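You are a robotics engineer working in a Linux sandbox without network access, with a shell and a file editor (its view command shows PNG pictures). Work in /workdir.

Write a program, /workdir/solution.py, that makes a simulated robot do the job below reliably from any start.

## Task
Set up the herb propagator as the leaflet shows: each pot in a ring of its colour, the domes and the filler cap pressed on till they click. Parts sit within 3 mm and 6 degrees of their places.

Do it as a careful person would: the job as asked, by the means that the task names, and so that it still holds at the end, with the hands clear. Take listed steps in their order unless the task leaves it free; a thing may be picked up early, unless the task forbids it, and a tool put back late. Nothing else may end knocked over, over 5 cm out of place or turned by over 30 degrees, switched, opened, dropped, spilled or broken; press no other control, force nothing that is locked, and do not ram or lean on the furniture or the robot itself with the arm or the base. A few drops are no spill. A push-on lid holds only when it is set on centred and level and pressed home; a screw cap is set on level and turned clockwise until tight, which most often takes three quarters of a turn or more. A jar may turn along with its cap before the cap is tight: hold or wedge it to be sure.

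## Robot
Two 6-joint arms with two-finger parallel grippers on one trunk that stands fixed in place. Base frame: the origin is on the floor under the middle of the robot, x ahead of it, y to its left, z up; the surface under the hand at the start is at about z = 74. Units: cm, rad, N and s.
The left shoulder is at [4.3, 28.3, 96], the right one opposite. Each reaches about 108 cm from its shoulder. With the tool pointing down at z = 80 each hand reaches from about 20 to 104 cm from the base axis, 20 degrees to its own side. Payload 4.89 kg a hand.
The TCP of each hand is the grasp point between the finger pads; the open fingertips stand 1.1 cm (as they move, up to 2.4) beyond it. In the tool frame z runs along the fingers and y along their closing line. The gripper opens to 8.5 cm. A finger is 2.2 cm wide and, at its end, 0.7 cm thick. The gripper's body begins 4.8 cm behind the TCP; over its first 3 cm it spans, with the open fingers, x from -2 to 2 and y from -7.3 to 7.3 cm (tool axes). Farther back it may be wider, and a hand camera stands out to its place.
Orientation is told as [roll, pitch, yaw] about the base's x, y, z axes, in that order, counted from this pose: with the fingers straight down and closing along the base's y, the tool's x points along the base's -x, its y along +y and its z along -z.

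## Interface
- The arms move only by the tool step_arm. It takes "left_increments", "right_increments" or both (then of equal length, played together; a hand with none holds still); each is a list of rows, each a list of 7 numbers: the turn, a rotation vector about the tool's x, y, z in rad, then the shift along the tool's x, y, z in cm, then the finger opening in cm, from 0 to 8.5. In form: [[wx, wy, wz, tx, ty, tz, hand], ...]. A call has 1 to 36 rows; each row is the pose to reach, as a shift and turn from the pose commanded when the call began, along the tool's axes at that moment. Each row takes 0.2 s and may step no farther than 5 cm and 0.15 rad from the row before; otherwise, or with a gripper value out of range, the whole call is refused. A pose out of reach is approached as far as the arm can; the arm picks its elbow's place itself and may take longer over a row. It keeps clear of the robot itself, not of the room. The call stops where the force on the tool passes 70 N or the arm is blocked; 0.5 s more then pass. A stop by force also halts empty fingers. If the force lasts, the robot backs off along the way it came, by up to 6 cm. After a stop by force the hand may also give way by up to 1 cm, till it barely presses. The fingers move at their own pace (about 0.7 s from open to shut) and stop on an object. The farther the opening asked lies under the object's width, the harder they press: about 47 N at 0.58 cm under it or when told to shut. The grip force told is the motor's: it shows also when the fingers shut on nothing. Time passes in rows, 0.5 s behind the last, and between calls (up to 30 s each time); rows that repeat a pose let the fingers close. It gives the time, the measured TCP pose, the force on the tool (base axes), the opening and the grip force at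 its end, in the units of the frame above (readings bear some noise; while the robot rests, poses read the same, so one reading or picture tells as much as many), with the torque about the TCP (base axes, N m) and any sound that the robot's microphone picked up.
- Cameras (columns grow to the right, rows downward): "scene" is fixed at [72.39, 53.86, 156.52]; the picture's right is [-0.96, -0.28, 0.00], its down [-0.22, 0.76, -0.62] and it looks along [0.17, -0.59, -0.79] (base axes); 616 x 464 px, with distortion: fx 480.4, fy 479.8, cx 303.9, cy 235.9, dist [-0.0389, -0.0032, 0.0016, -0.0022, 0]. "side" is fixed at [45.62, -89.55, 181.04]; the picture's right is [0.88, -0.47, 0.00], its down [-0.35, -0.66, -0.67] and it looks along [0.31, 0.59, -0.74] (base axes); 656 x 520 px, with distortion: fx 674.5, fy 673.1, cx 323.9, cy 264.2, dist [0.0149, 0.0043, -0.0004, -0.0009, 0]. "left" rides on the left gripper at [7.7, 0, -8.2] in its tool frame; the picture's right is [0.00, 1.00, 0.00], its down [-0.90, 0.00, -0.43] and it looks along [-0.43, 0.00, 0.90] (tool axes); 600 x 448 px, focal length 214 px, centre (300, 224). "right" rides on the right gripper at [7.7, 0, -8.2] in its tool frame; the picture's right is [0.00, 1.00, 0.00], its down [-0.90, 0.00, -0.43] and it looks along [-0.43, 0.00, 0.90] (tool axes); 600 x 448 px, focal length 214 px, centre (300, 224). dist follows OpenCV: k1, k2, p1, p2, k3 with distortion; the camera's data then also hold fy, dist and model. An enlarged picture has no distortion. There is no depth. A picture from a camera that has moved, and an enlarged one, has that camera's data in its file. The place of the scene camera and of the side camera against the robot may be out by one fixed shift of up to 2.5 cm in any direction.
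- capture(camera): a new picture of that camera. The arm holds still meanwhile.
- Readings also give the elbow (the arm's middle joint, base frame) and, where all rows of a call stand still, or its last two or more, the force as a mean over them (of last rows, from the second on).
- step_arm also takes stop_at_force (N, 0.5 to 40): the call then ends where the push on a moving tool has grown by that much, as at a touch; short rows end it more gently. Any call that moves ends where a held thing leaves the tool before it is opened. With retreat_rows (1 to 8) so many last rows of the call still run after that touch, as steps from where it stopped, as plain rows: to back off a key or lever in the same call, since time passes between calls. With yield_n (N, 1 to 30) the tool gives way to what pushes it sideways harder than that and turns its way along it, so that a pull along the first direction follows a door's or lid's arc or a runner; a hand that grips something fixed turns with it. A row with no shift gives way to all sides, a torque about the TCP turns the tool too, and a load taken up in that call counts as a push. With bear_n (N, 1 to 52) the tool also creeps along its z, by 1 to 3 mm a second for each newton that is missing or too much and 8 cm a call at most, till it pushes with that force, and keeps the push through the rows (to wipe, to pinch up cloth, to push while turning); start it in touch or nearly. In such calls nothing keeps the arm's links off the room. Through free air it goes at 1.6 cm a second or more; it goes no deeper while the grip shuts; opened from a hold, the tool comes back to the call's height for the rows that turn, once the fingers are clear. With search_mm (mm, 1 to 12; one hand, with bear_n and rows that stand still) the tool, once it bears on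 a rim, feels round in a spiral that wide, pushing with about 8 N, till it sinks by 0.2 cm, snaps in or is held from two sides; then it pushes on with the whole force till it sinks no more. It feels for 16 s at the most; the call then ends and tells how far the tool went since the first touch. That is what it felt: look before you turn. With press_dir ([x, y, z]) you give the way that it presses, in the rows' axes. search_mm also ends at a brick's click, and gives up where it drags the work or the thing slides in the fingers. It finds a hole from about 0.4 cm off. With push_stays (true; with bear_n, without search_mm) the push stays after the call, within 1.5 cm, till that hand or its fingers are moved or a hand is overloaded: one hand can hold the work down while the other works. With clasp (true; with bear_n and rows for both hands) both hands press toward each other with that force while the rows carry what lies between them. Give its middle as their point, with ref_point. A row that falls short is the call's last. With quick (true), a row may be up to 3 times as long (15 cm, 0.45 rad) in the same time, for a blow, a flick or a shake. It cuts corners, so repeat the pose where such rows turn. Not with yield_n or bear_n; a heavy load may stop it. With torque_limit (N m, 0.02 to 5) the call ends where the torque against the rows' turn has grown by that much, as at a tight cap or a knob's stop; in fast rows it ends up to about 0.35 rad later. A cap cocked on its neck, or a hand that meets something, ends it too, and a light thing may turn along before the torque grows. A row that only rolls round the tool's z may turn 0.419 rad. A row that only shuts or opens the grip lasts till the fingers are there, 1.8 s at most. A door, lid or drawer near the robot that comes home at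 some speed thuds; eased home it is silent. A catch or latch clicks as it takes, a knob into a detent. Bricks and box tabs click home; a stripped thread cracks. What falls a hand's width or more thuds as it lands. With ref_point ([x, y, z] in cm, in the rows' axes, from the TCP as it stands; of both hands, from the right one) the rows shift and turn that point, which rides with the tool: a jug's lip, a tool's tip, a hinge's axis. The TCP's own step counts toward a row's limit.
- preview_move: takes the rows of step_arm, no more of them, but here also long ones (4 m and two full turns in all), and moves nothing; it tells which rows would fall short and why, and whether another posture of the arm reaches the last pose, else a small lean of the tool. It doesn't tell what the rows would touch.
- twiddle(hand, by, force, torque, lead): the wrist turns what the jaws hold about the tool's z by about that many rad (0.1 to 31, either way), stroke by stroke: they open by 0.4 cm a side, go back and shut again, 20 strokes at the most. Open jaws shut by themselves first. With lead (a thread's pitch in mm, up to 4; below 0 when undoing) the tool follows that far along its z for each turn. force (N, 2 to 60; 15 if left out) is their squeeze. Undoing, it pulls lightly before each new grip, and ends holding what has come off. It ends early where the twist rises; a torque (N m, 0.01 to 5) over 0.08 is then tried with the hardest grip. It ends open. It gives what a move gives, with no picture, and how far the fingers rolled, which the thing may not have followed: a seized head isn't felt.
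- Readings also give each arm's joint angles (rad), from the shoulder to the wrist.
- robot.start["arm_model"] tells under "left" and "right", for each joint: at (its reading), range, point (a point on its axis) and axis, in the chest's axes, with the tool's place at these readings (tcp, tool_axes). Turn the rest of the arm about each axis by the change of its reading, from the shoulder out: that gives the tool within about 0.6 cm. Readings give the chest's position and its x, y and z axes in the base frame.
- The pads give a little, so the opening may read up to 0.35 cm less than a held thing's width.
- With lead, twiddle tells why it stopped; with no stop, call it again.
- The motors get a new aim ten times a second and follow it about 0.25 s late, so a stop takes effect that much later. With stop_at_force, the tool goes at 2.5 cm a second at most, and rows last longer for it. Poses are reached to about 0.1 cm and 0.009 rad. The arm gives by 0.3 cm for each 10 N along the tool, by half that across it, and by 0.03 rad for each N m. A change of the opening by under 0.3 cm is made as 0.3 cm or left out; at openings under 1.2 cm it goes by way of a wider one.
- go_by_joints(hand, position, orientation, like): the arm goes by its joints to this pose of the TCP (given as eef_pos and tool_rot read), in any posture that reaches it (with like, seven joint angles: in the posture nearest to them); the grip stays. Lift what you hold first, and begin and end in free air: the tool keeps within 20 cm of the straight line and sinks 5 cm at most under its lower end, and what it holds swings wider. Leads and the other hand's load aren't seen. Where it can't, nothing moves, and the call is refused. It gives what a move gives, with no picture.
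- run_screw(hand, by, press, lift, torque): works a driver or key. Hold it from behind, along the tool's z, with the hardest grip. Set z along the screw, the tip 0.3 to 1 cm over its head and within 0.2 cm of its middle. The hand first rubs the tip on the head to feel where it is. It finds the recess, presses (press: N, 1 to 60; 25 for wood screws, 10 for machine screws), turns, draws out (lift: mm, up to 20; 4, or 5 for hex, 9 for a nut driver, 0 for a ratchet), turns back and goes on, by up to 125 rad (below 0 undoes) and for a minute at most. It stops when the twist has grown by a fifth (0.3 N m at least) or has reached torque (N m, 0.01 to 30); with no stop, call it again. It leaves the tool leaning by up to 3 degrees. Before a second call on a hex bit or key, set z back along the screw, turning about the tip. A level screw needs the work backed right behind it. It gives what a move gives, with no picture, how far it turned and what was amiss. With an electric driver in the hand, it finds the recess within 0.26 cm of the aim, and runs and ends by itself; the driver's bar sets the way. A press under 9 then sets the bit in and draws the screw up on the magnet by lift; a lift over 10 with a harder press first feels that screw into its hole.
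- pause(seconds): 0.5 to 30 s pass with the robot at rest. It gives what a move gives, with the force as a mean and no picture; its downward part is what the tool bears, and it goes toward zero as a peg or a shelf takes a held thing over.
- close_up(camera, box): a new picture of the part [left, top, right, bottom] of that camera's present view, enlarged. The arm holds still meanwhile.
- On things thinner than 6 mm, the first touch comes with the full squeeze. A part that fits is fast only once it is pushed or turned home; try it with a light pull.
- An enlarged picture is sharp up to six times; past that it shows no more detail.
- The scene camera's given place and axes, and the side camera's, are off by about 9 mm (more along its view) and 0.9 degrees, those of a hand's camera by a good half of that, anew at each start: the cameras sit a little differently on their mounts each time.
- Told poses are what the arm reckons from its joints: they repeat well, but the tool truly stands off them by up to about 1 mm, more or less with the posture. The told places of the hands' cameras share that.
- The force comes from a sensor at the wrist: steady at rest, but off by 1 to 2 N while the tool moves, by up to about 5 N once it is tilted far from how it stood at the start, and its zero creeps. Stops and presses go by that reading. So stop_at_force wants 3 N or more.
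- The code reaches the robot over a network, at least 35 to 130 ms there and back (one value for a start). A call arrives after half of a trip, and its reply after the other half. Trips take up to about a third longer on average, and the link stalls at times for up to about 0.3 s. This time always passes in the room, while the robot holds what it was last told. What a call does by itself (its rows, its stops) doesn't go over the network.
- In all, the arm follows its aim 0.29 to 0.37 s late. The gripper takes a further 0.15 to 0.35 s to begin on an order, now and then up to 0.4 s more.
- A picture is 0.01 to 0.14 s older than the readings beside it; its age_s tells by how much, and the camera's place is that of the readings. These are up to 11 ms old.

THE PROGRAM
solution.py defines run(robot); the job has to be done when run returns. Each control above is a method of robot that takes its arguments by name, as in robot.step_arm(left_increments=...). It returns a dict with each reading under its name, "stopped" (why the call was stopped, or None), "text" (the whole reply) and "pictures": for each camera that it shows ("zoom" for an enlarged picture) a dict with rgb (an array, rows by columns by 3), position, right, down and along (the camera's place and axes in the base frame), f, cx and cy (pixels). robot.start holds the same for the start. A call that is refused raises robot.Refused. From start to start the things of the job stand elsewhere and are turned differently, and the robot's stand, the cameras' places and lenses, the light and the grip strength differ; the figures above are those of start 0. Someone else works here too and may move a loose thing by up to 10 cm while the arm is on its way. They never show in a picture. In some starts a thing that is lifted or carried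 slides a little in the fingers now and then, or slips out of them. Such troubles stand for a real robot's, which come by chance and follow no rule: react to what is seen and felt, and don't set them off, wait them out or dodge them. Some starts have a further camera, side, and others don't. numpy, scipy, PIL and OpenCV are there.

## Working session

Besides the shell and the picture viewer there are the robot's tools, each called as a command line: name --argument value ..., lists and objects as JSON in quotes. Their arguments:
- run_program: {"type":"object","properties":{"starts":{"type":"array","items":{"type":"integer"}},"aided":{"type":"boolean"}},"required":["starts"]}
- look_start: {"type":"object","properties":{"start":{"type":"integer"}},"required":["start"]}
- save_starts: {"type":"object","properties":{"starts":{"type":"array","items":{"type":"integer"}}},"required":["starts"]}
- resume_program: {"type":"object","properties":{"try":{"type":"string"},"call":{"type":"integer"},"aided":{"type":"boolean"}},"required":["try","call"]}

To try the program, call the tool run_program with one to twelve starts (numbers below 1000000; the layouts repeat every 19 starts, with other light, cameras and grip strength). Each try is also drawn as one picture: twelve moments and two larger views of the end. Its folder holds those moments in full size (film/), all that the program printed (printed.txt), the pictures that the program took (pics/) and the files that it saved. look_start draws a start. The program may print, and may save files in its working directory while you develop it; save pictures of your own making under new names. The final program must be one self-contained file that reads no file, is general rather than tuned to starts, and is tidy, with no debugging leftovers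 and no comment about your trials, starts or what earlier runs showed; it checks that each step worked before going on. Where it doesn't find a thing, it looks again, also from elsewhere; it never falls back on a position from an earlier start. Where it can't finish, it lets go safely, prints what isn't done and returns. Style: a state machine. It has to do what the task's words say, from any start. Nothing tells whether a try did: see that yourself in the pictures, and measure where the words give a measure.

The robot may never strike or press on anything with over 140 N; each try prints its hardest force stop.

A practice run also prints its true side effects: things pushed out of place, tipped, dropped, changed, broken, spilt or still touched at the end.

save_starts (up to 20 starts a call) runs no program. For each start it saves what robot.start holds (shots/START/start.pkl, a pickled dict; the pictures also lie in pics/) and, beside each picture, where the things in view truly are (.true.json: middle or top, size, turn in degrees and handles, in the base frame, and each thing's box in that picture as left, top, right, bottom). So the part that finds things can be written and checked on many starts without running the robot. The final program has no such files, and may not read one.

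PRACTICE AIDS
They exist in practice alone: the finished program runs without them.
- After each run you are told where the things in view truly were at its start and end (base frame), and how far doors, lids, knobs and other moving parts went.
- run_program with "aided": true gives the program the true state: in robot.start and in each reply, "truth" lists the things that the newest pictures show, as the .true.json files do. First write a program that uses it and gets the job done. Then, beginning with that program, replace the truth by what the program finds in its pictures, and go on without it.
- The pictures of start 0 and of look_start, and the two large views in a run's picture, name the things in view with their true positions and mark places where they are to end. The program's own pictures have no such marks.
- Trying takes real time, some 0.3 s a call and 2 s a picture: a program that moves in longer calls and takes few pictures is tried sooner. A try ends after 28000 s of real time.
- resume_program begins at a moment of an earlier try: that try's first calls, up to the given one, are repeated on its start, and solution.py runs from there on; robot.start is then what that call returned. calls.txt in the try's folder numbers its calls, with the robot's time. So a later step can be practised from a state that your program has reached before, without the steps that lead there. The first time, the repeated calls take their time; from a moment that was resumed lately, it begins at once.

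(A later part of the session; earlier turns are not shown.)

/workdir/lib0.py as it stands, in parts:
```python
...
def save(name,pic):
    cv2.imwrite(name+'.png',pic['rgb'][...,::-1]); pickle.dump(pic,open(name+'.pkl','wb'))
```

run_program --starts '[97,98,99,100,101,102,103,104,105,106,107,108]'

```text
start 97: the program ran to its end; ended at 592 s after 368 calls; force stops 0; side effects: none; picture: runs/043_start97/film.png
truly, at the start (base frame, cm): propagator trough middle [82.8, 6.9, 76.1], turned -92.0 degrees; gauge tube middle [83.0, 30.6, 78.2], turned -89.0 degrees; red-tipped float middle [76.0, 30.5, 79.3], turned -89.0 degrees; pot deck middle [88.3, 43.9, 75.8], turned 1.0 degrees; orange basil pot middle [102.3, -26.9, 77.1], turned 92.0 degrees; orange basil pot middle [111.3, -34.6, 76.7], turned -55.0 degrees; yellow parsley pot middle [94.1, -38.9, 76.7], turned 44.0 degrees; yellow parsley pot middle [98.9, -14.9, 77.1], turned -90.0 degrees; purple chive pot middle [109.8, -22.1, 76.7], turned -7.0 degrees; purple chive pot middle [91.3, -14.9, 77.1], turned -90.0 degrees; clear dome middle [83.7, -14.9, 76.8], turned -90.0 degrees; clear dome middle [83.7, -23.5, 76.8], turned -90.0 degrees; blue filler cap middle [90.0, 30.7, 75.6], turned -89.0 degrees; clear dome middle [83.7, -32.1, 76.8], turned -90.0 degrees; clear dome middle [76.1, -14.9, 76.8], turned -90.0 degrees; clear dome middle [76.1, -23.5, 76.8], turned -90.0 degrees
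truly, at the end (base frame, cm): propagator trough middle [82.8, 6.9, 76.1], turned -92.0 degrees; gauge tube middle [86.1, -5.0, 78.4], turned -112.0 degrees; red-tipped float middle [86.1, -5.0, 79.3], turned -125.0 degrees; pot deck middle [82.9, 6.9, 78.8], turned -92.0 degrees; orange basil pot middle [86.9, 17.1, 77.5], turned 121.0 degrees; orange basil pot middle [79.7, 17.5, 77.5], turned 8.0 degrees; yellow parsley pot middle [86.6, 9.6, 77.5], turned 75.0 degrees; yellow parsley pot middle [79.5, 9.9, 77.5], turned -82.0 degrees; purple chive pot middle [79.1, 2.3, 77.5], turned 12.0 degrees; purple chive pot middle [86.3, 2.0, 77.5], turned -62.0 degrees; clear dome middle [79.1, 2.3, 82.0], turned -73.0 degrees; clear dome middle [79.5, 9.9, 82.0], turned 12.0 degrees; blue filler cap middle [78.8, -4.8, 78.2], turned -46.0 degrees; clear dome middle [86.3, 2.0, 82.0], turned -62.0 degrees; clear dome middle [79.7, 17.5, 82.0], turned -69.0 degrees; clear dome middle [86.6, 9.6, 82.0], turned -68.0 degrees
The propagator is set up.

start 98: the program ran to its end; ended at 624 s after 367 calls; force stops 0; side effects: none; picture: runs/043_start98/film.png
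truly, at the start (base frame, cm): propagator trough middle [82.7, -3.4, 76.1], turned -87.0 degrees; gauge tube middle [82.7, 19.5, 78.2], turned -88.0 degrees; red-tipped float middle [75.7, 19.3, 79.3], turned -88.0 degrees; pot deck middle [87.8, 32.9, 75.8], turned 2.0 degrees; orange basil pot middle [90.3, -44.8, 77.1], turned -6.0 degrees; orange basil pot middle [91.3, -33.5, 77.1], turned -90.0 degrees; yellow parsley pot middle [111.1, -29.8, 76.7], turned -138.0 degrees; yellow parsley pot middle [108.2, -42.7, 76.7], turned -145.0 degrees; purple chive pot middle [108.2, -50.6, 76.7], turned -10.0 degrees; purple chive pot middle [91.3, -24.9, 77.1], turned -90.0 degrees; clear dome middle [83.7, -24.9, 76.8], turned -90.0 degrees; clear dome middle [83.7, -33.5, 76.8], turned -90.0 degrees; blue filler cap middle [89.7, 19.7, 75.6], turned -88.0 degrees; clear dome middle [83.7, -42.1, 76.8], turned -90.0 degrees; clear dome middle [76.1, -24.9, 76.8], turned -90.0 degrees; clear dome middle [76.1, -33.5, 76.8], turned -90.0 degrees
truly, at the end (base frame, cm): propagator trough middle [82.8, -3.4, 76.1], turned -87.0 degrees; gauge tube middle [87.2, -15.0, 78.4], turned -110.0 degrees; red-tipped float middle [87.2, -14.9, 79.3], turned -110.0 degrees; pot deck middle [82.9, -3.4, 78.8], turned -87.0 degrees; orange basil pot middle [85.9, 7.3, 77.5], turned 27.0 degrees; orange basil pot middle [78.7, 6.8, 77.5], turned -66.0 degrees; yellow parsley pot middle [79.2, -0.8, 77.5], turned -154.0 degrees; yellow parsley pot middle [86.3, -0.4, 77.5], turned -91.0 degrees; purple chive pot middle [79.6, -8.3, 77.5], turned 14.0 degrees; purple chive pot middle [86.9, -7.9, 77.5], turned 149.0 degrees; clear dome middle [79.6, -8.3, 82.0], turned 110.0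 degrees; clear dome middle [79.2, -0.8, 82.0], turned -81.0 degrees; blue filler cap middle [80.0, -15.3, 78.2], turned -75.0 degrees; clear dome middle [78.7, 6.8, 82.0], turned -57.0 degrees; clear dome middle [86.9, -7.9, 82.0], turned -120.0 degrees; clear dome middle [86.3, -0.4, 82.0], turned -46.0 degrees
The propagator is set up.

start 99: the program ran to its end; ended at 583 s after 368 calls; force stops 0; side effects: none; picture: runs/043_start99/film.png
truly, at the start (base frame, cm): propagator trough middle [84.8, -13.1, 76.1], turned -87.0 degrees; gauge tube middle [83.0, 9.3, 78.2], turned -90.0 degrees; red-tipped float middle [76.0, 9.3, 79.3], turned -90.0 degrees; pot deck middle [88.5, 22.5, 75.8], turned 0.0 degrees; orange basil pot middle [100.2, -38.7, 77.1], turned 169.0 degrees; orange basil pot middle [110.9, -48.0, 76.7], turned 57.0 degrees; yellow parsley pot middle [91.3, -52.1, 77.1], turned -90.0 degrees; yellow parsley pot middle [111.0, -39.2, 76.7], turned -174.0 degrees; purple chive pot middle [84.9, -59.5, 76.7], turned -104.0 degrees; purple chive pot middle [90.9, -44.5, 77.1], turned -140.0 degrees; clear dome middle [83.7, -34.9, 76.8], turned -90.0 degrees; clear dome middle [83.7, -43.5, 76.8], turned -90.0 degrees; blue filler cap middle [90.0, 9.3, 75.6], turned -90.0 degrees; clear dome middle [83.7, -52.1, 76.8], turned -90.0 degrees; clear dome middle [76.1, -34.9, 76.8], turned -90.0 degrees; clear dome middle [76.1, -43.5, 76.8], turned -90.0 degrees
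truly, at the end (base frame, cm): propagator trough middle [84.8, -13.1, 76.1], turned -87.0 degrees; gauge tube middle [89.2, -24.6, 78.4], turned -112.0 degrees; red-tipped float middle [89.2, -24.6, 79.3], turned -117.0 degrees; pot deck middle [84.9, -13.1, 78.8], turned -87.0 degrees; orange basil pot middle [87.9, -2.4, 77.5], turned -163.0 degrees; orange basil pot middle [80.7, -2.9, 77.5], turned 85.0 degrees; yellow parsley pot middle [88.3, -10.1, 77.5], turned -147.0 degrees; yellow parsley pot middle [81.2, -10.5, 77.5], turned 174.0 degrees; purple chive pot middle [88.7, -17.7, 77.5], turned -46.0 degrees; purple chive pot middle [81.6, -18.1, 77.5], turned 133.0 degrees; clear dome middle [81.2, -10.5, 82.0], turned -37.0 degrees; clear dome middle [80.7, -2.9, 82.0], turned -102.0 degrees; blue filler cap middle [81.9, -25.1, 78.2], turned 162.0 degrees; clear dome middle [81.6, -18.1, 82.0], turned -122.0 degrees; clear dome middle [87.9, -2.4, 82.0], turned -34.0 degrees; clear dome middle [88.7, -17.7, 82.0], turned 4.0 degrees
The propagator is set up.

start 100: the program ran to its end; ended at 586 s after 360 calls; force stops 0; side effects: none; picture: runs/043_start100/film.png
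truly, at the start (base frame, cm): propagator trough middle [85.0, -3.0, 76.1], turned -90.0 degrees; gauge tube middle [83.0, 19.3, 78.2], turned -90.0 degrees; red-tipped float middle [76.0, 19.3, 79.3], turned -90.0 degrees; pot deck middle [88.5, 32.5, 75.8], turned 0.0 degrees; orange basil pot middle [111.9, -46.1, 76.7], turned 177.0 degrees; orange basil pot middle [95.9, -32.6, 77.1], turned -80.0 degrees; yellow parsley pot middle [90.9, -40.3, 77.1], turned 5.0 degrees; yellow parsley pot middle [106.5, -36.1, 76.7], turned 80.0 degrees; purple chive pot middle [98.9, -42.1, 77.1], turned -90.0 degrees; purple chive pot middle [91.3, -24.9, 77.1], turned -90.0 degrees; clear dome middle [83.7, -24.9, 76.8], turned -90.0 degrees; clear dome middle [83.7, -33.5, 76.8], turned -90.0 degrees; blue filler cap middle [90.0, 19.3, 75.6], turned -90.0 degrees; clear dome middle [83.7, -42.1, 76.8], turned -90.0 degrees; clear dome middle [76.1, -24.9, 76.8], turned -90.0 degrees; clear dome middle [76.1, -33.5, 76.8], turned -90.0 degrees
truly, at the end (base frame, cm): propagator trough middle [85.0, -3.0, 76.1], turned -90.0 degrees; gauge tube middle [88.6, -14.8, 78.4], turned -111.0 degrees; red-tipped float middle [88.6, -14.9, 79.3], turned -115.0 degrees; pot deck middle [85.1, -3.1, 78.8], turned -90.0 degrees; orange basil pot middle [81.5, 7.4, 77.5], turned 162.0 degrees; orange basil pot middle [88.7, 7.4, 77.5], turned 29.0 degrees; yellow parsley pot middle [88.7, -0.3, 77.5], turned 19.0 degrees; yellow parsley pot middle [81.5, -0.2, 77.5], turned 44.0 degrees; purple chive pot middle [81.4, -7.9, 77.5], turned -66.0 degrees; purple chive pot middle [88.6, -7.8, 77.5], turned -55.0 degrees; clear dome middle [81.4, -7.9, 82.0], turned -82.0 degrees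; clear dome middle [81.5, -0.2, 82.0], turned -70.0 degrees; blue filler cap middle [81.4, -14.8, 78.2], turned 150.0 degrees; clear dome middle [88.6, -7.8, 82.0], turned -67.0 degrees; clear dome middle [81.5, 7.4, 82.0], turned -69.0 degrees; clear dome middle [88.7, -0.3, 82.0], turned -45.0 degrees
The propagator is set up.

start 101: the program ran to its end; ended at 620 s after 381 calls; force stops 0; side effects: none; picture: runs/043_start101/film.png
truly, at the start (base frame, cm): propagator trough middle [84.4, -2.9, 76.1], turned -89.0 degrees; gauge tube middle [83.0, 19.3, 78.2], turned -90.0 degrees; red-tipped float middle [76.0, 19.3, 79.3], turned -90.0 degrees; pot deck middle [88.5, 32.5, 75.8], turned 0.0 degrees; orange basil pot middle [102.3, -34.5, 77.1], turned -68.0 degrees; orange basil pot middle [95.4, -31.0, 77.1], turned 179.0 degrees; yellow parsley pot middle [91.3, -42.1, 77.1], turned -90.0 degrees; yellow parsley pot middle [98.9, -24.9, 77.1], turned -90.0 degrees; purple chive pot middle [94.5, -49.6, 76.7], turned 91.0 degrees; purple chive pot middle [91.3, -24.9, 77.1], turned -90.0 degrees; clear dome middle [83.7, -24.9, 76.8], turned -90.0 degrees; clear dome middle [83.7, -33.5, 76.8], turned -90.0 degrees; blue filler cap middle [90.0, 19.3, 75.6], turned -90.0 degrees; clear dome middle [83.7, -42.1, 76.8], turned -90.0 degrees; clear dome middle [76.1, -24.9, 76.8], turned -90.0 degrees; clear dome middle [76.1, -33.5, 76.8], turned -90.0 degrees
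truly, at the end (base frame, cm): propagator trough middle [84.4, -2.9, 76.1], turned -89.0 degrees; gauge tube middle [88.4, -14.8, 78.4], turned -114.0 degrees; red-tipped float middle [88.3, -14.8, 79.3], turned -114.0 degrees; pot deck middle [84.5, -3.0, 78.8], turned -89.0 degrees; orange basil pot middle [80.7, 7.3, 77.5], turned -42.0 degrees; orange basil pot middle [87.9, 7.4, 77.5], turned -160.0 degrees; yellow parsley pot middle [88.1, -0.1, 77.5], turned -69.0 degrees; yellow parsley pot middle [80.9, -0.2, 77.5], turned 15.0 degrees; purple chive pot middle [81.0, -7.9, 77.5], turned 123.0 degrees; purple chive pot middle [88.2, -7.8, 77.5], turned -63.0 degrees; clear dome middle [81.0, -7.9, 82.0], turned -111.0 degrees; clear dome middle [80.9, -0.2, 82.0], turned 17.0 degrees; blue filler cap middle [81.1, -14.9, 78.2], turned 144.0 degrees; clear dome middle [88.2, -7.8, 82.0], turned -31.0 degrees; clear dome middle [80.7, 7.3, 82.0], turned -64.0 degrees; clear dome middle [88.1, -0.1, 82.0], turned -69.0 degrees
The propagator is set up.

start 102: the program ran to its end; ended at 572 s after 364 calls; force stops 0; side effects: none; picture: runs/043_start102/film.png
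truly, at the start (base frame, cm): propagator trough middle [83.3, -3.3, 76.1], turned -88.0 degrees; gauge tube middle [82.8, 19.9, 78.2], turned -86.0 degrees; red-tipped float middle [75.8, 19.5, 79.3], turned -86.0 degrees; pot deck middle [87.4, 33.4, 75.8], turned 4.0 degrees; orange basil pot middle [108.4, -24.5, 76.7], turned 145.0 degrees; orange basil pot middle [92.5, -35.0, 77.1], turned 1.0 degrees; yellow parsley pot middle [98.1, -49.4, 76.7], turned 126.0 degrees; yellow parsley pot middle [98.9, -24.9, 77.1], turned -90.0 degrees; purple chive pot middle [106.9, -48.8, 76.7], turned -176.0 degrees; purple chive pot middle [91.3, -24.9, 77.1], turned -90.0 degrees; clear dome middle [83.7, -24.9, 76.8], turned -90.0 degrees; clear dome middle [83.7, -33.5, 76.8], turned -90.0 degrees; blue filler cap middle [89.7, 20.4, 75.6], turned -86.0 degrees; clear dome middle [83.7, -42.1, 76.8], turned -90.0 degrees; clear dome middle [76.1, -24.9, 76.8], turned -90.0 degrees; clear dome middle [76.1, -33.5, 76.8], turned -90.0 degrees
truly, at the end (base frame, cm): propagator trough middle [83.4, -3.4, 76.1], turned -88.0 degrees; gauge tube middle [87.6, -15.1, 78.4], turned -110.0 degrees; red-tipped float middle [87.6, -15.2, 79.3], turned -107.0 degrees; pot deck middle [83.5, -3.4, 78.8], turned -88.0 degrees; orange basil pot middle [79.6, 6.9, 77.5], turned 168.0 degrees; orange basil pot middle [86.7, 7.1, 77.5], turned 28.0 degrees; yellow parsley pot middle [87.0, -0.5, 77.5], turned 158.0 degrees; yellow parsley pot middle [79.8, -0.8, 77.5], turned -72.0 degrees; purple chive pot middle [80.1, -8.4, 77.5], turned -148.0 degrees; purple chive pot middle [87.3, -8.1, 77.5], turned -58.0 degrees; clear dome middle [80.1, -8.4, 82.0], turned -76.0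 degrees; clear dome middle [79.8, -0.8, 82.0], turned -64.0 degrees; blue filler cap middle [80.3, -15.4, 78.2], turned -74.0 degrees; clear dome middle [87.3, -8.1, 82.0], turned -56.0 degrees; clear dome middle [79.6, 6.9, 82.0], turned -69.0 degrees; clear dome middle [87.0, -0.5, 82.0], turned 109.0 degrees
The propagator is set up.

start 103: the program ran to its end; ended at 598 s after 370 calls; force stops 0; side effects: none; picture: runs/043_start103/film.png
truly, at the start (base frame, cm): propagator trough middle [85.0, -3.0, 76.1], turned -90.0 degrees; gauge tube middle [83.0, 19.3, 78.2], turned -90.0 degrees; red-tipped float middle [76.0, 19.3, 79.3], turned -90.0 degrees; pot deck middle [88.5, 32.5, 75.8], turned 0.0 degrees; orange basil pot middle [97.5, -29.3, 77.1], turned 133.0 degrees; orange basil pot middle [90.2, -35.5, 77.1], turned -91.0 degrees; yellow parsley pot middle [91.8, -42.2, 77.1], turned -99.0 degrees; yellow parsley pot middle [110.2, -30.8, 76.7], turned -82.0 degrees; purple chive pot middle [100.9, -46.9, 77.1], turned 89.0 degrees; purple chive pot middle [90.4, -26.9, 77.1], turned -91.0 degrees; clear dome middle [82.8, -26.7, 76.8], turned -91.0 degrees; clear dome middle [82.6, -35.3, 76.8], turned -91.0 degrees; blue filler cap middle [90.0, 19.3, 75.6], turned -90.0 degrees; clear dome middle [82.4, -43.9, 76.8], turned -91.0 degrees; clear dome middle [75.2, -26.5, 76.8], turned -91.0 degrees; clear dome middle [75.0, -35.1, 76.8], turned -91.0 degrees
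truly, at the end (base frame, cm): propagator trough middle [85.0, -3.0, 76.1], turned -90.0 degrees; gauge tube middle [88.7, -14.7, 78.4], turned -111.0 degrees; red-tipped float middle [88.7, -14.6, 79.3], turned -116.0 degrees; pot deck middle [85.1, -2.9, 78.8], turned -90.0 degrees; orange basil pot middle [81.5, 7.6, 77.5], turned 158.0 degrees; orange basil pot middle [88.7, 7.5, 77.5], turned -122.0 degrees; yellow parsley pot middle [88.7, -0.1, 77.5], turned -70.0 degrees; yellow parsley pot middle [81.5, -0.1, 77.5], turned -72.0 degrees; purple chive pot middle [81.5, -7.7, 77.5], turned 114.0 degrees; purple chive pot middle [88.7, -7.7, 77.5], turned -37.0 degrees; clear dome middle [81.5, -7.7, 82.0], turned -81.0 degrees; clear dome middle [81.5, -0.1, 82.0], turned -104.0 degrees; blue filler cap middle [81.5, -14.7, 78.2], turned 155.0 degrees; clear dome middle [88.7, -7.7, 82.0], turned -65.0 degrees; clear dome middle [81.5, 7.6, 82.0], turned -69.0 degrees; clear dome middle [88.7, -0.1, 82.0], turned -51.0 degrees
The propagator is set up.

start 104: the program ran to its end; ended at 750 s after 440 calls; force stops 0; side effects: none; picture: runs/043_start104/film.png
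truly, at the start (base frame, cm): propagator trough middle [85.0, -3.0, 76.1], turned -90.0 degrees; gauge tube middle [83.0, 19.3, 78.2], turned -90.0 degrees; red-tipped float middle [76.0, 19.3, 79.3], turned -90.0 degrees; pot deck middle [88.5, 32.5, 75.8], turned 0.0 degrees; orange basil pot middle [112.1, -26.0, 76.7], turned 16.0 degrees; orange basil pot middle [93.7, -32.9, 77.1], turned -121.0 degrees; yellow parsley pot middle [84.5, -51.1, 76.7], turned -146.0 degrees; yellow parsley pot middle [97.8, -24.2, 77.1], turned -90.0 degrees; purple chive pot middle [102.4, -49.4, 76.7], turned 104.0 degrees; purple chive pot middle [90.2, -24.2, 77.1], turned -90.0 degrees; clear dome middle [82.6, -24.2, 76.8], turned -90.0 degrees; clear dome middle [82.6, -32.8, 76.8], turned -90.0 degrees; blue filler cap middle [90.0, 19.3, 75.6], turned -90.0 degrees; clear dome middle [82.6, -41.4, 76.8], turned -90.0 degrees; clear dome middle [75.0, -24.2, 76.8], turned -90.0 degrees; clear dome middle [75.0, -32.8, 76.8], turned -90.0 degrees
truly, at the end (base frame, cm): propagator trough middle [85.0, -3.0, 76.1], turned -90.0 degrees; gauge tube middle [88.7, -14.6, 78.4], turned -110.0 degrees; red-tipped float middle [88.6, -14.7, 79.3], turned -137.0 degrees; pot deck middle [85.1, -2.9, 78.8], turned -90.0 degrees; orange basil pot middle [81.5, 7.4, 77.5], turned -39.0 degrees; orange basil pot middle [88.8, 7.5, 77.5], turned -91.0 degrees; yellow parsley pot middle [88.8, -0.1, 77.5], turned -116.0 degrees; yellow parsley pot middle [81.6, -0.1, 77.5], turned 10.0 degrees; purple chive pot middle [81.6, -7.7, 77.5], turned 129.0 degrees; purple chive pot middle [88.7, -7.7, 77.5], turned -140.0 degrees; clear dome middle [81.6, -7.7, 82.0], turned 29.0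 degrees; clear dome middle [81.6, -0.1, 82.0], turned -66.0 degrees; blue filler cap middle [81.5, -14.7, 78.2], turned 154.0 degrees; clear dome middle [88.7, -7.7, 82.0], turned -64.0 degrees; clear dome middle [81.5, 7.4, 82.0], turned -69.0 degrees; clear dome middle [88.8, -0.1, 82.0], turned -67.0 degrees
The propagator is set up.

start 105: the program ran to its end; ended at 638 s after 381 calls; force stops 0; side effects: none; picture: runs/043_start105/film.png
truly, at the start (base frame, cm): propagator trough middle [85.0, -8.0, 76.1], turned -90.0 degrees; gauge tube middle [83.0, 14.3, 78.2], turned -90.0 degrees; red-tipped float middle [76.0, 14.3, 79.3], turned -90.0 degrees; pot deck middle [88.5, 27.5, 75.8], turned 0.0 degrees; orange basil pot middle [98.3, -39.2, 77.1], turned -89.0 degrees; orange basil pot middle [101.8, -50.3, 77.1], turned -159.0 degrees; yellow parsley pot middle [91.7, -32.1, 77.1], turned -83.0 degrees; yellow parsley pot middle [98.1, -30.6, 77.1], turned -89.0 degrees; purple chive pot middle [89.3, -54.6, 76.7], turned 10.0 degrees; purple chive pot middle [109.8, -32.6, 76.7], turned -166.0 degrees; clear dome middle [82.9, -30.9, 76.8], turned -89.0 degrees; clear dome middle [83.1, -39.5, 76.8], turned -89.0 degrees; blue filler cap middle [90.0, 14.3, 75.6], turned -90.0 degrees; clear dome middle [83.2, -48.0, 76.8], turned -89.0 degrees; clear dome middle [75.3, -31.0, 76.8], turned -89.0 degrees; clear dome middle [75.5, -39.6, 76.8], turned -89.0 degrees
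truly, at the end (base frame, cm): propagator trough middle [85.1, -8.0, 76.1], turned -90.0 degrees; gauge tube middle [88.8, -19.7, 78.4], turned -110.0 degrees; red-tipped float middle [88.8, -19.8, 79.3], turned -116.0 degrees; pot deck middle [85.2, -7.9, 78.8], turned -90.0 degrees; orange basil pot middle [88.8, 2.5, 77.5], turned -89.0 degrees; orange basil pot middle [81.6, 2.5, 77.5], turned -124.0 degrees; yellow parsley pot middle [88.8, -5.1, 77.5], turned -63.0 degrees; yellow parsley pot middle [81.6, -5.1, 77.5], turned 31.0 degrees; purple chive pot middle [88.8, -12.7, 77.5], turned 50.0 degrees; purple chive pot middle [81.6, -12.7, 77.5], turned -155.0 degrees; clear dome middle [81.6, -12.7, 82.0], turned -76.0 degrees; clear dome middle [81.6, 2.5, 82.0], turned -72.0 degrees; blue filler cap middle [81.5, -19.7, 78.2], turned -70.0 degrees; clear dome middle [81.6, -5.1, 82.0], turned 38.0 degrees; clear dome middle [88.8, -12.7, 82.0], turned -62.0 degrees; clear dome middle [88.8, 2.5, 82.0], turned -60.0 degrees
The propagator is set up.

start 106: the program ran to its end; ended at 667 s after 387 calls; force stops 0; side effects: none; picture: runs/043_start106/film.png
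truly, at the start (base frame, cm): propagator trough middle [82.7, -8.4, 76.1], turned -89.0 degrees; gauge tube middle [83.0, 14.3, 78.2], turned -90.0 degrees; red-tipped float middle [76.0, 14.3, 79.3], turned -90.0 degrees; pot deck middle [88.5, 27.5, 75.8], turned 0.0 degrees; orange basil pot middle [112.1, -49.0, 76.7], turned -151.0 degrees; orange basil pot middle [96.4, -41.5, 77.1], turned 156.0 degrees; yellow parsley pot middle [111.4, -35.6, 76.7], turned 65.0 degrees; yellow parsley pot middle [98.9, -29.9, 77.1], turned -90.0 degrees; purple chive pot middle [95.7, -53.8, 76.7], turned -3.0 degrees; purple chive pot middle [85.1, -54.7, 76.7], turned 178.0 degrees; clear dome middle [83.7, -29.9, 76.8], turned -90.0 degrees; clear dome middle [83.7, -38.5, 76.8], turned -90.0 degrees; blue filler cap middle [90.0, 14.3, 75.6], turned -90.0 degrees; clear dome middle [83.7, -47.1, 76.8], turned -90.0 degrees; clear dome middle [76.1, -29.9, 76.8], turned -90.0 degrees; clear dome middle [76.1, -38.5, 76.8], turned -90.0 degrees
truly, at the end (base frame, cm): propagator trough middle [82.7, -8.4, 76.1], turned -89.0 degrees; gauge tube middle [86.6, -20.1, 78.4], turned -114.0 degrees; red-tipped float middle [86.6, -20.1, 79.3], turned -114.0 degrees; pot deck middle [82.7, -8.3, 78.8], turned -89.0 degrees; orange basil pot middle [78.9, 2.0, 77.5], turned -155.0 degrees; orange basil pot middle [86.2, 2.2, 77.5], turned -122.0 degrees; yellow parsley pot middle [79.0, -5.6, 77.5], turned 36.0 degrees; yellow parsley pot middle [86.4, -5.5, 77.5], turned -74.0 degrees; purple chive pot middle [79.3, -13.2, 77.5], turned 48.0 degrees; purple chive pot middle [86.4, -13.1, 77.5], turned -115.0 degrees; clear dome middle [79.3, -13.2, 82.0], turned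 -97.0 degrees; clear dome middle [78.9, 2.0, 82.0], turned -109.0 degrees; blue filler cap middle [79.4, -20.2, 78.2], turned -84.0 degrees; clear dome middle [79.0, -5.6, 82.0], turned 39.0 degrees; clear dome middle [86.4, -13.1, 82.0], turned -59.0 degrees; clear dome middle [86.2, 2.2, 82.0], turned -79.0 degrees
The propagator is set up.

start 107: the program ran to its end; ended at 655 s after 388 calls; force stops 0; side effects: none; picture: runs/043_start107/film.png
truly, at the start (base frame, cm): propagator trough middle [85.0, 7.0, 76.1], turned -90.0 degrees; gauge tube middle [82.7, 31.0, 78.2], turned -90.0 degrees; red-tipped float middle [75.7, 31.1, 79.3], turned -90.0 degrees; pot deck middle [88.2, 44.2, 75.8], turned 0.0 degrees; orange basil pot middle [99.7, -26.2, 77.1], turned 126.0 degrees; orange basil pot middle [107.3, -35.9, 76.7], turned -56.0 degrees; yellow parsley pot middle [91.1, -38.3, 76.7], turned 31.0 degrees; yellow parsley pot middle [109.9, -20.0, 76.7], turned 116.0 degrees; purple chive pot middle [110.0, -28.3, 76.7], turned 97.0 degrees; purple chive pot middle [90.6, -14.4, 77.1], turned -91.0 degrees; clear dome middle [83.0, -14.3, 76.8], turned -91.0 degrees; clear dome middle [82.8, -22.9, 76.8], turned -91.0 degrees; blue filler cap middle [89.7, 31.0, 75.6], turned -90.0 degrees; clear dome middle [82.6, -31.5, 76.8], turned -91.0 degrees; clear dome middle [75.4, -14.1, 76.8], turned -91.0 degrees; clear dome middle [75.2, -22.7, 76.8], turned -91.0 degrees
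truly, at the end (base frame, cm): propagator trough middle [85.0, 7.0, 76.1], turned -90.0 degrees; gauge tube middle [88.7, -4.8, 78.4], turned -115.0 degrees; red-tipped float middle [88.6, -4.9, 79.3], turned -115.0 degrees; pot deck middle [85.0, 7.0, 78.8], turned -90.0 degrees; orange basil pot middle [88.6, 17.4, 77.5], turned 157.0 degrees; orange basil pot middle [81.4, 17.3, 77.5], turned -21.0 degrees; yellow parsley pot middle [88.7, 9.8, 77.5], turned 56.0 degrees; yellow parsley pot middle [81.5, 9.8, 77.5], turned 92.0 degrees; purple chive pot middle [81.4, 2.1, 77.5], turned 117.0 degrees; purple chive pot middle [88.7, 2.2, 77.5], turned -51.0 degrees; clear dome middle [81.4, 2.1, 82.0], turned -83.0 degrees; clear dome middle [81.5, 9.8, 82.0], turned -68.0 degrees; blue filler cap middle [81.5, -4.8, 78.2], turned 130.0 degrees; clear dome middle [88.7, 2.2, 82.0], turned -48.0 degrees; clear dome middle [81.4, 17.3, 82.0], turned -72.0 degrees; clear dome middle [88.7, 9.8, 82.0], turned -70.0 degrees
The propagator is set up.

start 108: the program ran to its end; ended at 576 s after 364 calls; force stops 0; side effects: none; picture: runs/043_start108/film.png
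truly, at the start (base frame, cm): propagator trough middle [83.6, -4.0, 76.1], turned -89.0 degrees; gauge tube middle [83.0, 19.3, 78.2], turned -90.0 degrees; red-tipped float middle [76.0, 19.3, 79.3], turned -90.0 degrees; pot deck middle [88.5, 32.5, 75.8], turned 0.0 degrees; orange basil pot middle [108.9, -38.6, 76.7], turned -8.0 degrees; orange basil pot middle [90.4, -34.4, 77.1], turned -88.0 degrees; yellow parsley pot middle [90.6, -41.4, 77.1], turned 161.0 degrees; yellow parsley pot middle [99.6, -28.5, 77.1], turned 57.0 degrees; purple chive pot middle [99.0, -39.1, 77.1], turned -25.0 degrees; purple chive pot middle [90.2, -25.8, 77.1], turned -88.0 degrees; clear dome middle [82.6, -26.1, 76.8], turned -88.0 degrees; clear dome middle [82.8, -34.7, 76.8], turned -88.0 degrees; blue filler cap middle [90.0, 19.3, 75.6], turned -90.0 degrees; clear dome middle [83.1, -43.3, 76.8], turned -88.0 degrees; clear dome middle [75.0, -26.3, 76.8], turned -88.0 degrees; clear dome middle [75.2, -34.9, 76.8], turned -88.0 degrees
truly, at the end (base frame, cm): propagator trough middle [83.7, -4.0, 76.1], turned -89.0 degrees; gauge tube middle [87.6, -15.8, 78.4], turned -114.0 degrees; red-tipped float middle [87.5, -15.8, 79.3], turned -114.0 degrees; pot deck middle [83.8, -4.1, 78.8], turned -89.0 degrees; orange basil pot middle [80.0, 6.3, 77.5], turned 23.0 degrees; orange basil pot middle [87.2, 6.4, 77.5], turned -102.0 degrees; yellow parsley pot middle [87.4, -1.2, 77.5], turned -178.0 degrees; yellow parsley pot middle [80.1, -1.3, 77.5], turned 53.0 degrees; purple chive pot middle [80.3, -8.9, 77.5], turned 1.0 degrees; purple chive pot middle [87.5, -8.8, 77.5], turned -62.0 degrees; clear dome middle [80.3, -8.9, 82.0], turned -76.0 degrees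; clear dome middle [80.1, -1.3, 82.0], turned -68.0 degrees; blue filler cap middle [80.3, -15.9, 78.2], turned 151.0 degrees; clear dome middle [87.5, -8.8, 82.0], turned -78.0 degrees; clear dome middle [80.0, 6.3, 82.0], turned -67.0 degrees; clear dome middle [87.4, -1.2, 82.0], turned -46.0 degrees
The propagator is set up.
```

```bash
cd /workdir && cmp solution.py bak/v42/solution_clean.py && cmp solution.py runs/043_start97/solution.py && echo "solution.py = clean v42 = the file that ran"; cat endv.py; python endv.py 043; ls -la v/end.png; head -12 runs/043_start104/calls.txt
```

```text
solution.py = clean v42 = the file that ran
# endv.py RUN : the last inspection picture of each start, cropped round the propagator
import sys, glob, re
from PIL import Image, ImageDraw
ims=[]
for d in sorted(glob.glob('runs/%s_start*'%sys.argv[1]), key=lambda d:int(d.split('start')[1])):
    f=sorted(glob.glob(d+'/pics/*_right.png')+glob.glob(d+'/pics/*_left.png'), key=lambda f:int(re.findall(r'(\d+)_',f.split('/')[-1])[0]))[-1]
    im=Image.open(f).convert('RGB').rotate(180); w,h=im.size
    im=im.crop((w//2-165,h//2-80,w//2+165,h//2+140)).resize((495,330),Image.LANCZOS)
    ImageDraw.Draw(im).text((4,4),d.split('_')[1],fill=(255,255,0)); ims.append(im)
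W=Image.new('RGB',(495*3,330*((len(ims)+2)//3)))
for k,i in enumerate(ims): W.paste(i,(495*(k%3),330*(k//3)))
W.save('v/end.png')
-rw-r--r-- 1 agent agent 2638684 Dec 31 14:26 v/end.png
1 1.7 s step_arm
2 6.9 s step_arm
3 6.9 s capture
4 8.8 s step_arm
5 8.8 s capture
6 10.7 s step_arm
7 10.7 s capture
8 13.8 s step_arm
9 13.8 s capture
10 16.9 s step_arm
11 16.9 s capture
12 20.4 s step_arm
```

View /workdir/v/end.png

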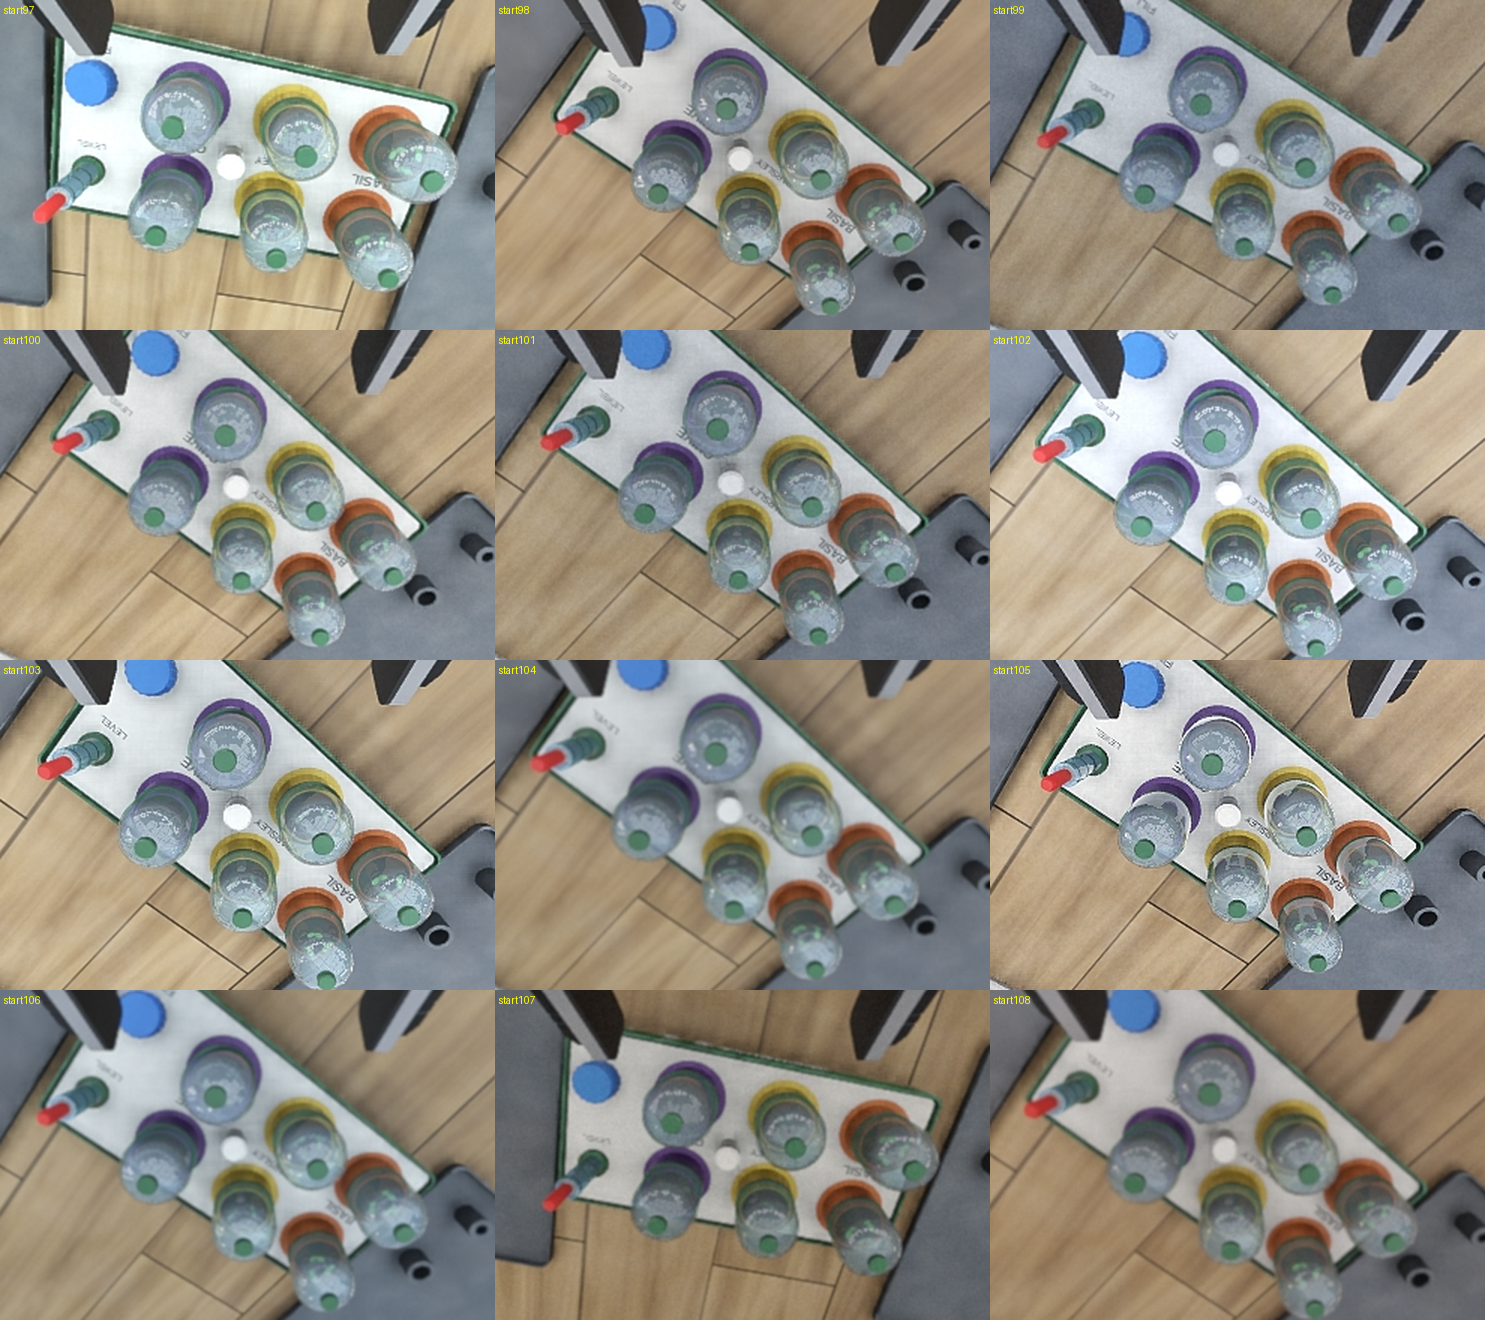

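```bash
cd /workdir && for s in 97 98 99 100 101 102 103 104 105 106 107 108; do python - $s <<'E'
import sys,re
s=sys.argv[1]
L=[l.split() for l in open(f'runs/043_start{s}/calls.txt')]
p=''.join({'step_arm':'.','capture':'c','close_up':'z'}.get(l[3],'?') for l in L)
ex=[(m.start()+1,L[m.start()][1]) for m in re.finditer(r'z\.{1,3}z\.{1,3}z(?=\.|c)',p) if p[m.start()-1]=='.' and p[m.start()-2]!='c']
hu=[(m.start()+1,L[m.start()][1]) for m in re.finditer('zzzz',p)]
print(s,len(p),'three-sided looks',ex,'hunts',hu)
if s in('104','106','107'): print('   ',p)
E
done
```

```text
97 368 three-sided looks [] hunts []
98 367 three-sided looks [] hunts []
99 368 three-sided looks [] hunts []
100 360 three-sided looks [] hunts []
101 381 three-sided looks [] hunts [(31, '52.5')]
102 364 three-sided looks [] hunts []
103 370 three-sided looks [] hunts []
104 440 three-sided looks [(131, '229.5')] hunts [(200, '342.8'), (222, '394.9')]
    ..c.c.c.c.c.c.c.z.z..cz.z...cz.....c...c.c.c.c.c.c...cz.z....cz...cz.....c...c..c..c..c.cz.z....cz...cz..cz.z.....cz...cz..cz.z.z.z.z.z.z.cz.z....cz...cz..cz.z....cz...cz..cz.z....cz...cz..cz.z.....czzzz.z.z.z...........czzzz.z.z.z...cz.z...z........cz...cz....cz.z....cz...cz......c..cz.z....cz...cz.....c..cz.z....cz...cz.....c..cz.z....cz...cz.....c..cz.z....cz...cz......c..cz.z....cz...cz......c..cz.z....cz...cz..cz.z....cz...cz.c.c..
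105 381 three-sided looks [(313, '524.3')] hunts []
106 387 three-sided looks [] hunts []
    ..c.c.c.c.c.c.c.z.z..cz.z...cz.....c...c.c.c.c.c.c...cz.z....cz...cz.....c...c..c..c..c.cz.z....cz...cz..cz.z....cz...cz..cz.z.....cz...cz..cz.z....cz...cz..cz.z.....cz...cz..cz.z....cz...cz..c..c..c..c..c..c..c.cz.z....cz...cz....c..cz.z....cz...cz.....c..cz.z....cz...cz......c..cz.z....cz...cz....c..cz.z....cz...cz....c..cz.z....cz...cz.....c..cz.z....cz...cz...cz.z....cz...cz.c.c..
107 388 three-sided looks [(130, '235.0')] hunts []
    ..c.c.c.c.c.c.c.z.z..cz.z...cz.....c...c.c.c.c.c.c...cz.z....cz...cz....c..c..c..c..c.cz.z....cz...cz...cz.z....cz...cz..cz.z..z.z.z.z.z.z.cz.z....cz...cz..cz.z....cz...cz..cz.z....cz...cz..cz.z.....cz...cz..cz.z....cz...cz......c..cz.z....cz...cz.....c..cz.z....cz...cz....c...cz.z....cz...cz.....c..cz.z....cz...cz......c...cz.z....cz...cz......c..cz.z....cz...cz..cz.z....cz...cz.c.c..
108 364 three-sided looks [] hunts []
```

```bash
cd /workdir && cat > /tmp/seq.py <<'E'
import sys,glob,os,json
from PIL import Image, ImageDraw
def sheet(rows,out,w=300,h=224):
    W=Image.new('RGB',(w*6,h*len(rows)))
    for r,(s,lo,hi) in enumerate(rows):
        d=f'/workdir/runs/043_start{s}'
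        L=[l.split() for l in open(d+'/calls.txt')]
        pc=[int(l[0]) for l in L if l[3] in('capture','close_up')]
        fs=[f for f in sorted(glob.glob(d+'/pics/*.png'),key=lambda f:int(os.path.basename(f).split('_')[0])) if not os.path.basename(f).startswith('000')]
        assert len(fs)==len(pc),(len(fs),len(pc))
        sel=[(c,f) for c,f in zip(pc,fs) if lo<=c<=hi][:6]
        for k,(c,f) in enumerate(sel):
            im=Image.open(f).convert('RGB').resize((w,h),Image.LANCZOS); ImageDraw.Draw(im).text((3,3),f'{s} call {c}',fill=(255,255,0)); W.paste(im,(k*w,r*h))
    W.save(out)
if __name__=='__main__':
    sheet([(101,20,32),(101,33,52),(104,124,134),(104,186,201),(104,202,223),(104,224,243),(105,304,322),(107,122,134)],'/workdir/v/a.png')
E
python /tmp/seq.py; for s in 101 105; do awk '{printf "%s", $4=="step_arm"?".":($4=="capture"?"c":"z")}' runs/043_start$s/calls.txt; echo; done
```

```text
..c.c.c.c.c.c.c.z.z..cz.z....czzzz.c.c.c..cz.z...cz.....c...c.c.c.c.c.c...cz.z....cz...cz....c...c..c.cz.z....cz...cz..cz.z....cz...cz..cz.z....cz...cz...cz.z....cz...cz..cz.z....cz...cz..cz.z....cz...cz..cz.z....cz...cz....c..cz.z....cz...cz.....c..cz.z....cz...cz......c..cz.z....cz...cz.....c..cz.z....cz...cz....c..cz.z....cz...cz.....c..cz.z....cz...cz...cz.z....cz...cz.c.c..
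..c.c.c.c.c.c.c.z.z..cz.z...cz.....c...c.c.c.c.c.c...cz.z....cz...cz....c...c..c..cz.z....cz...cz..c.cz.z....cz...cz...cz.z....cz...cz..cz.z....cz...cz..cz.z....cz...cz..cz.z....cz...cz..cz.z....cz...cz......c..cz.z....cz...cz......c..cz.z....cz...cz......c..cz.z....cz...cz.....c..cz.z....cz...cz....c..cz..z.z.z.z.z.z.cz.z....cz...cz....c..cz.z....cz...cz...cz.z....cz...cz.c.c..
```

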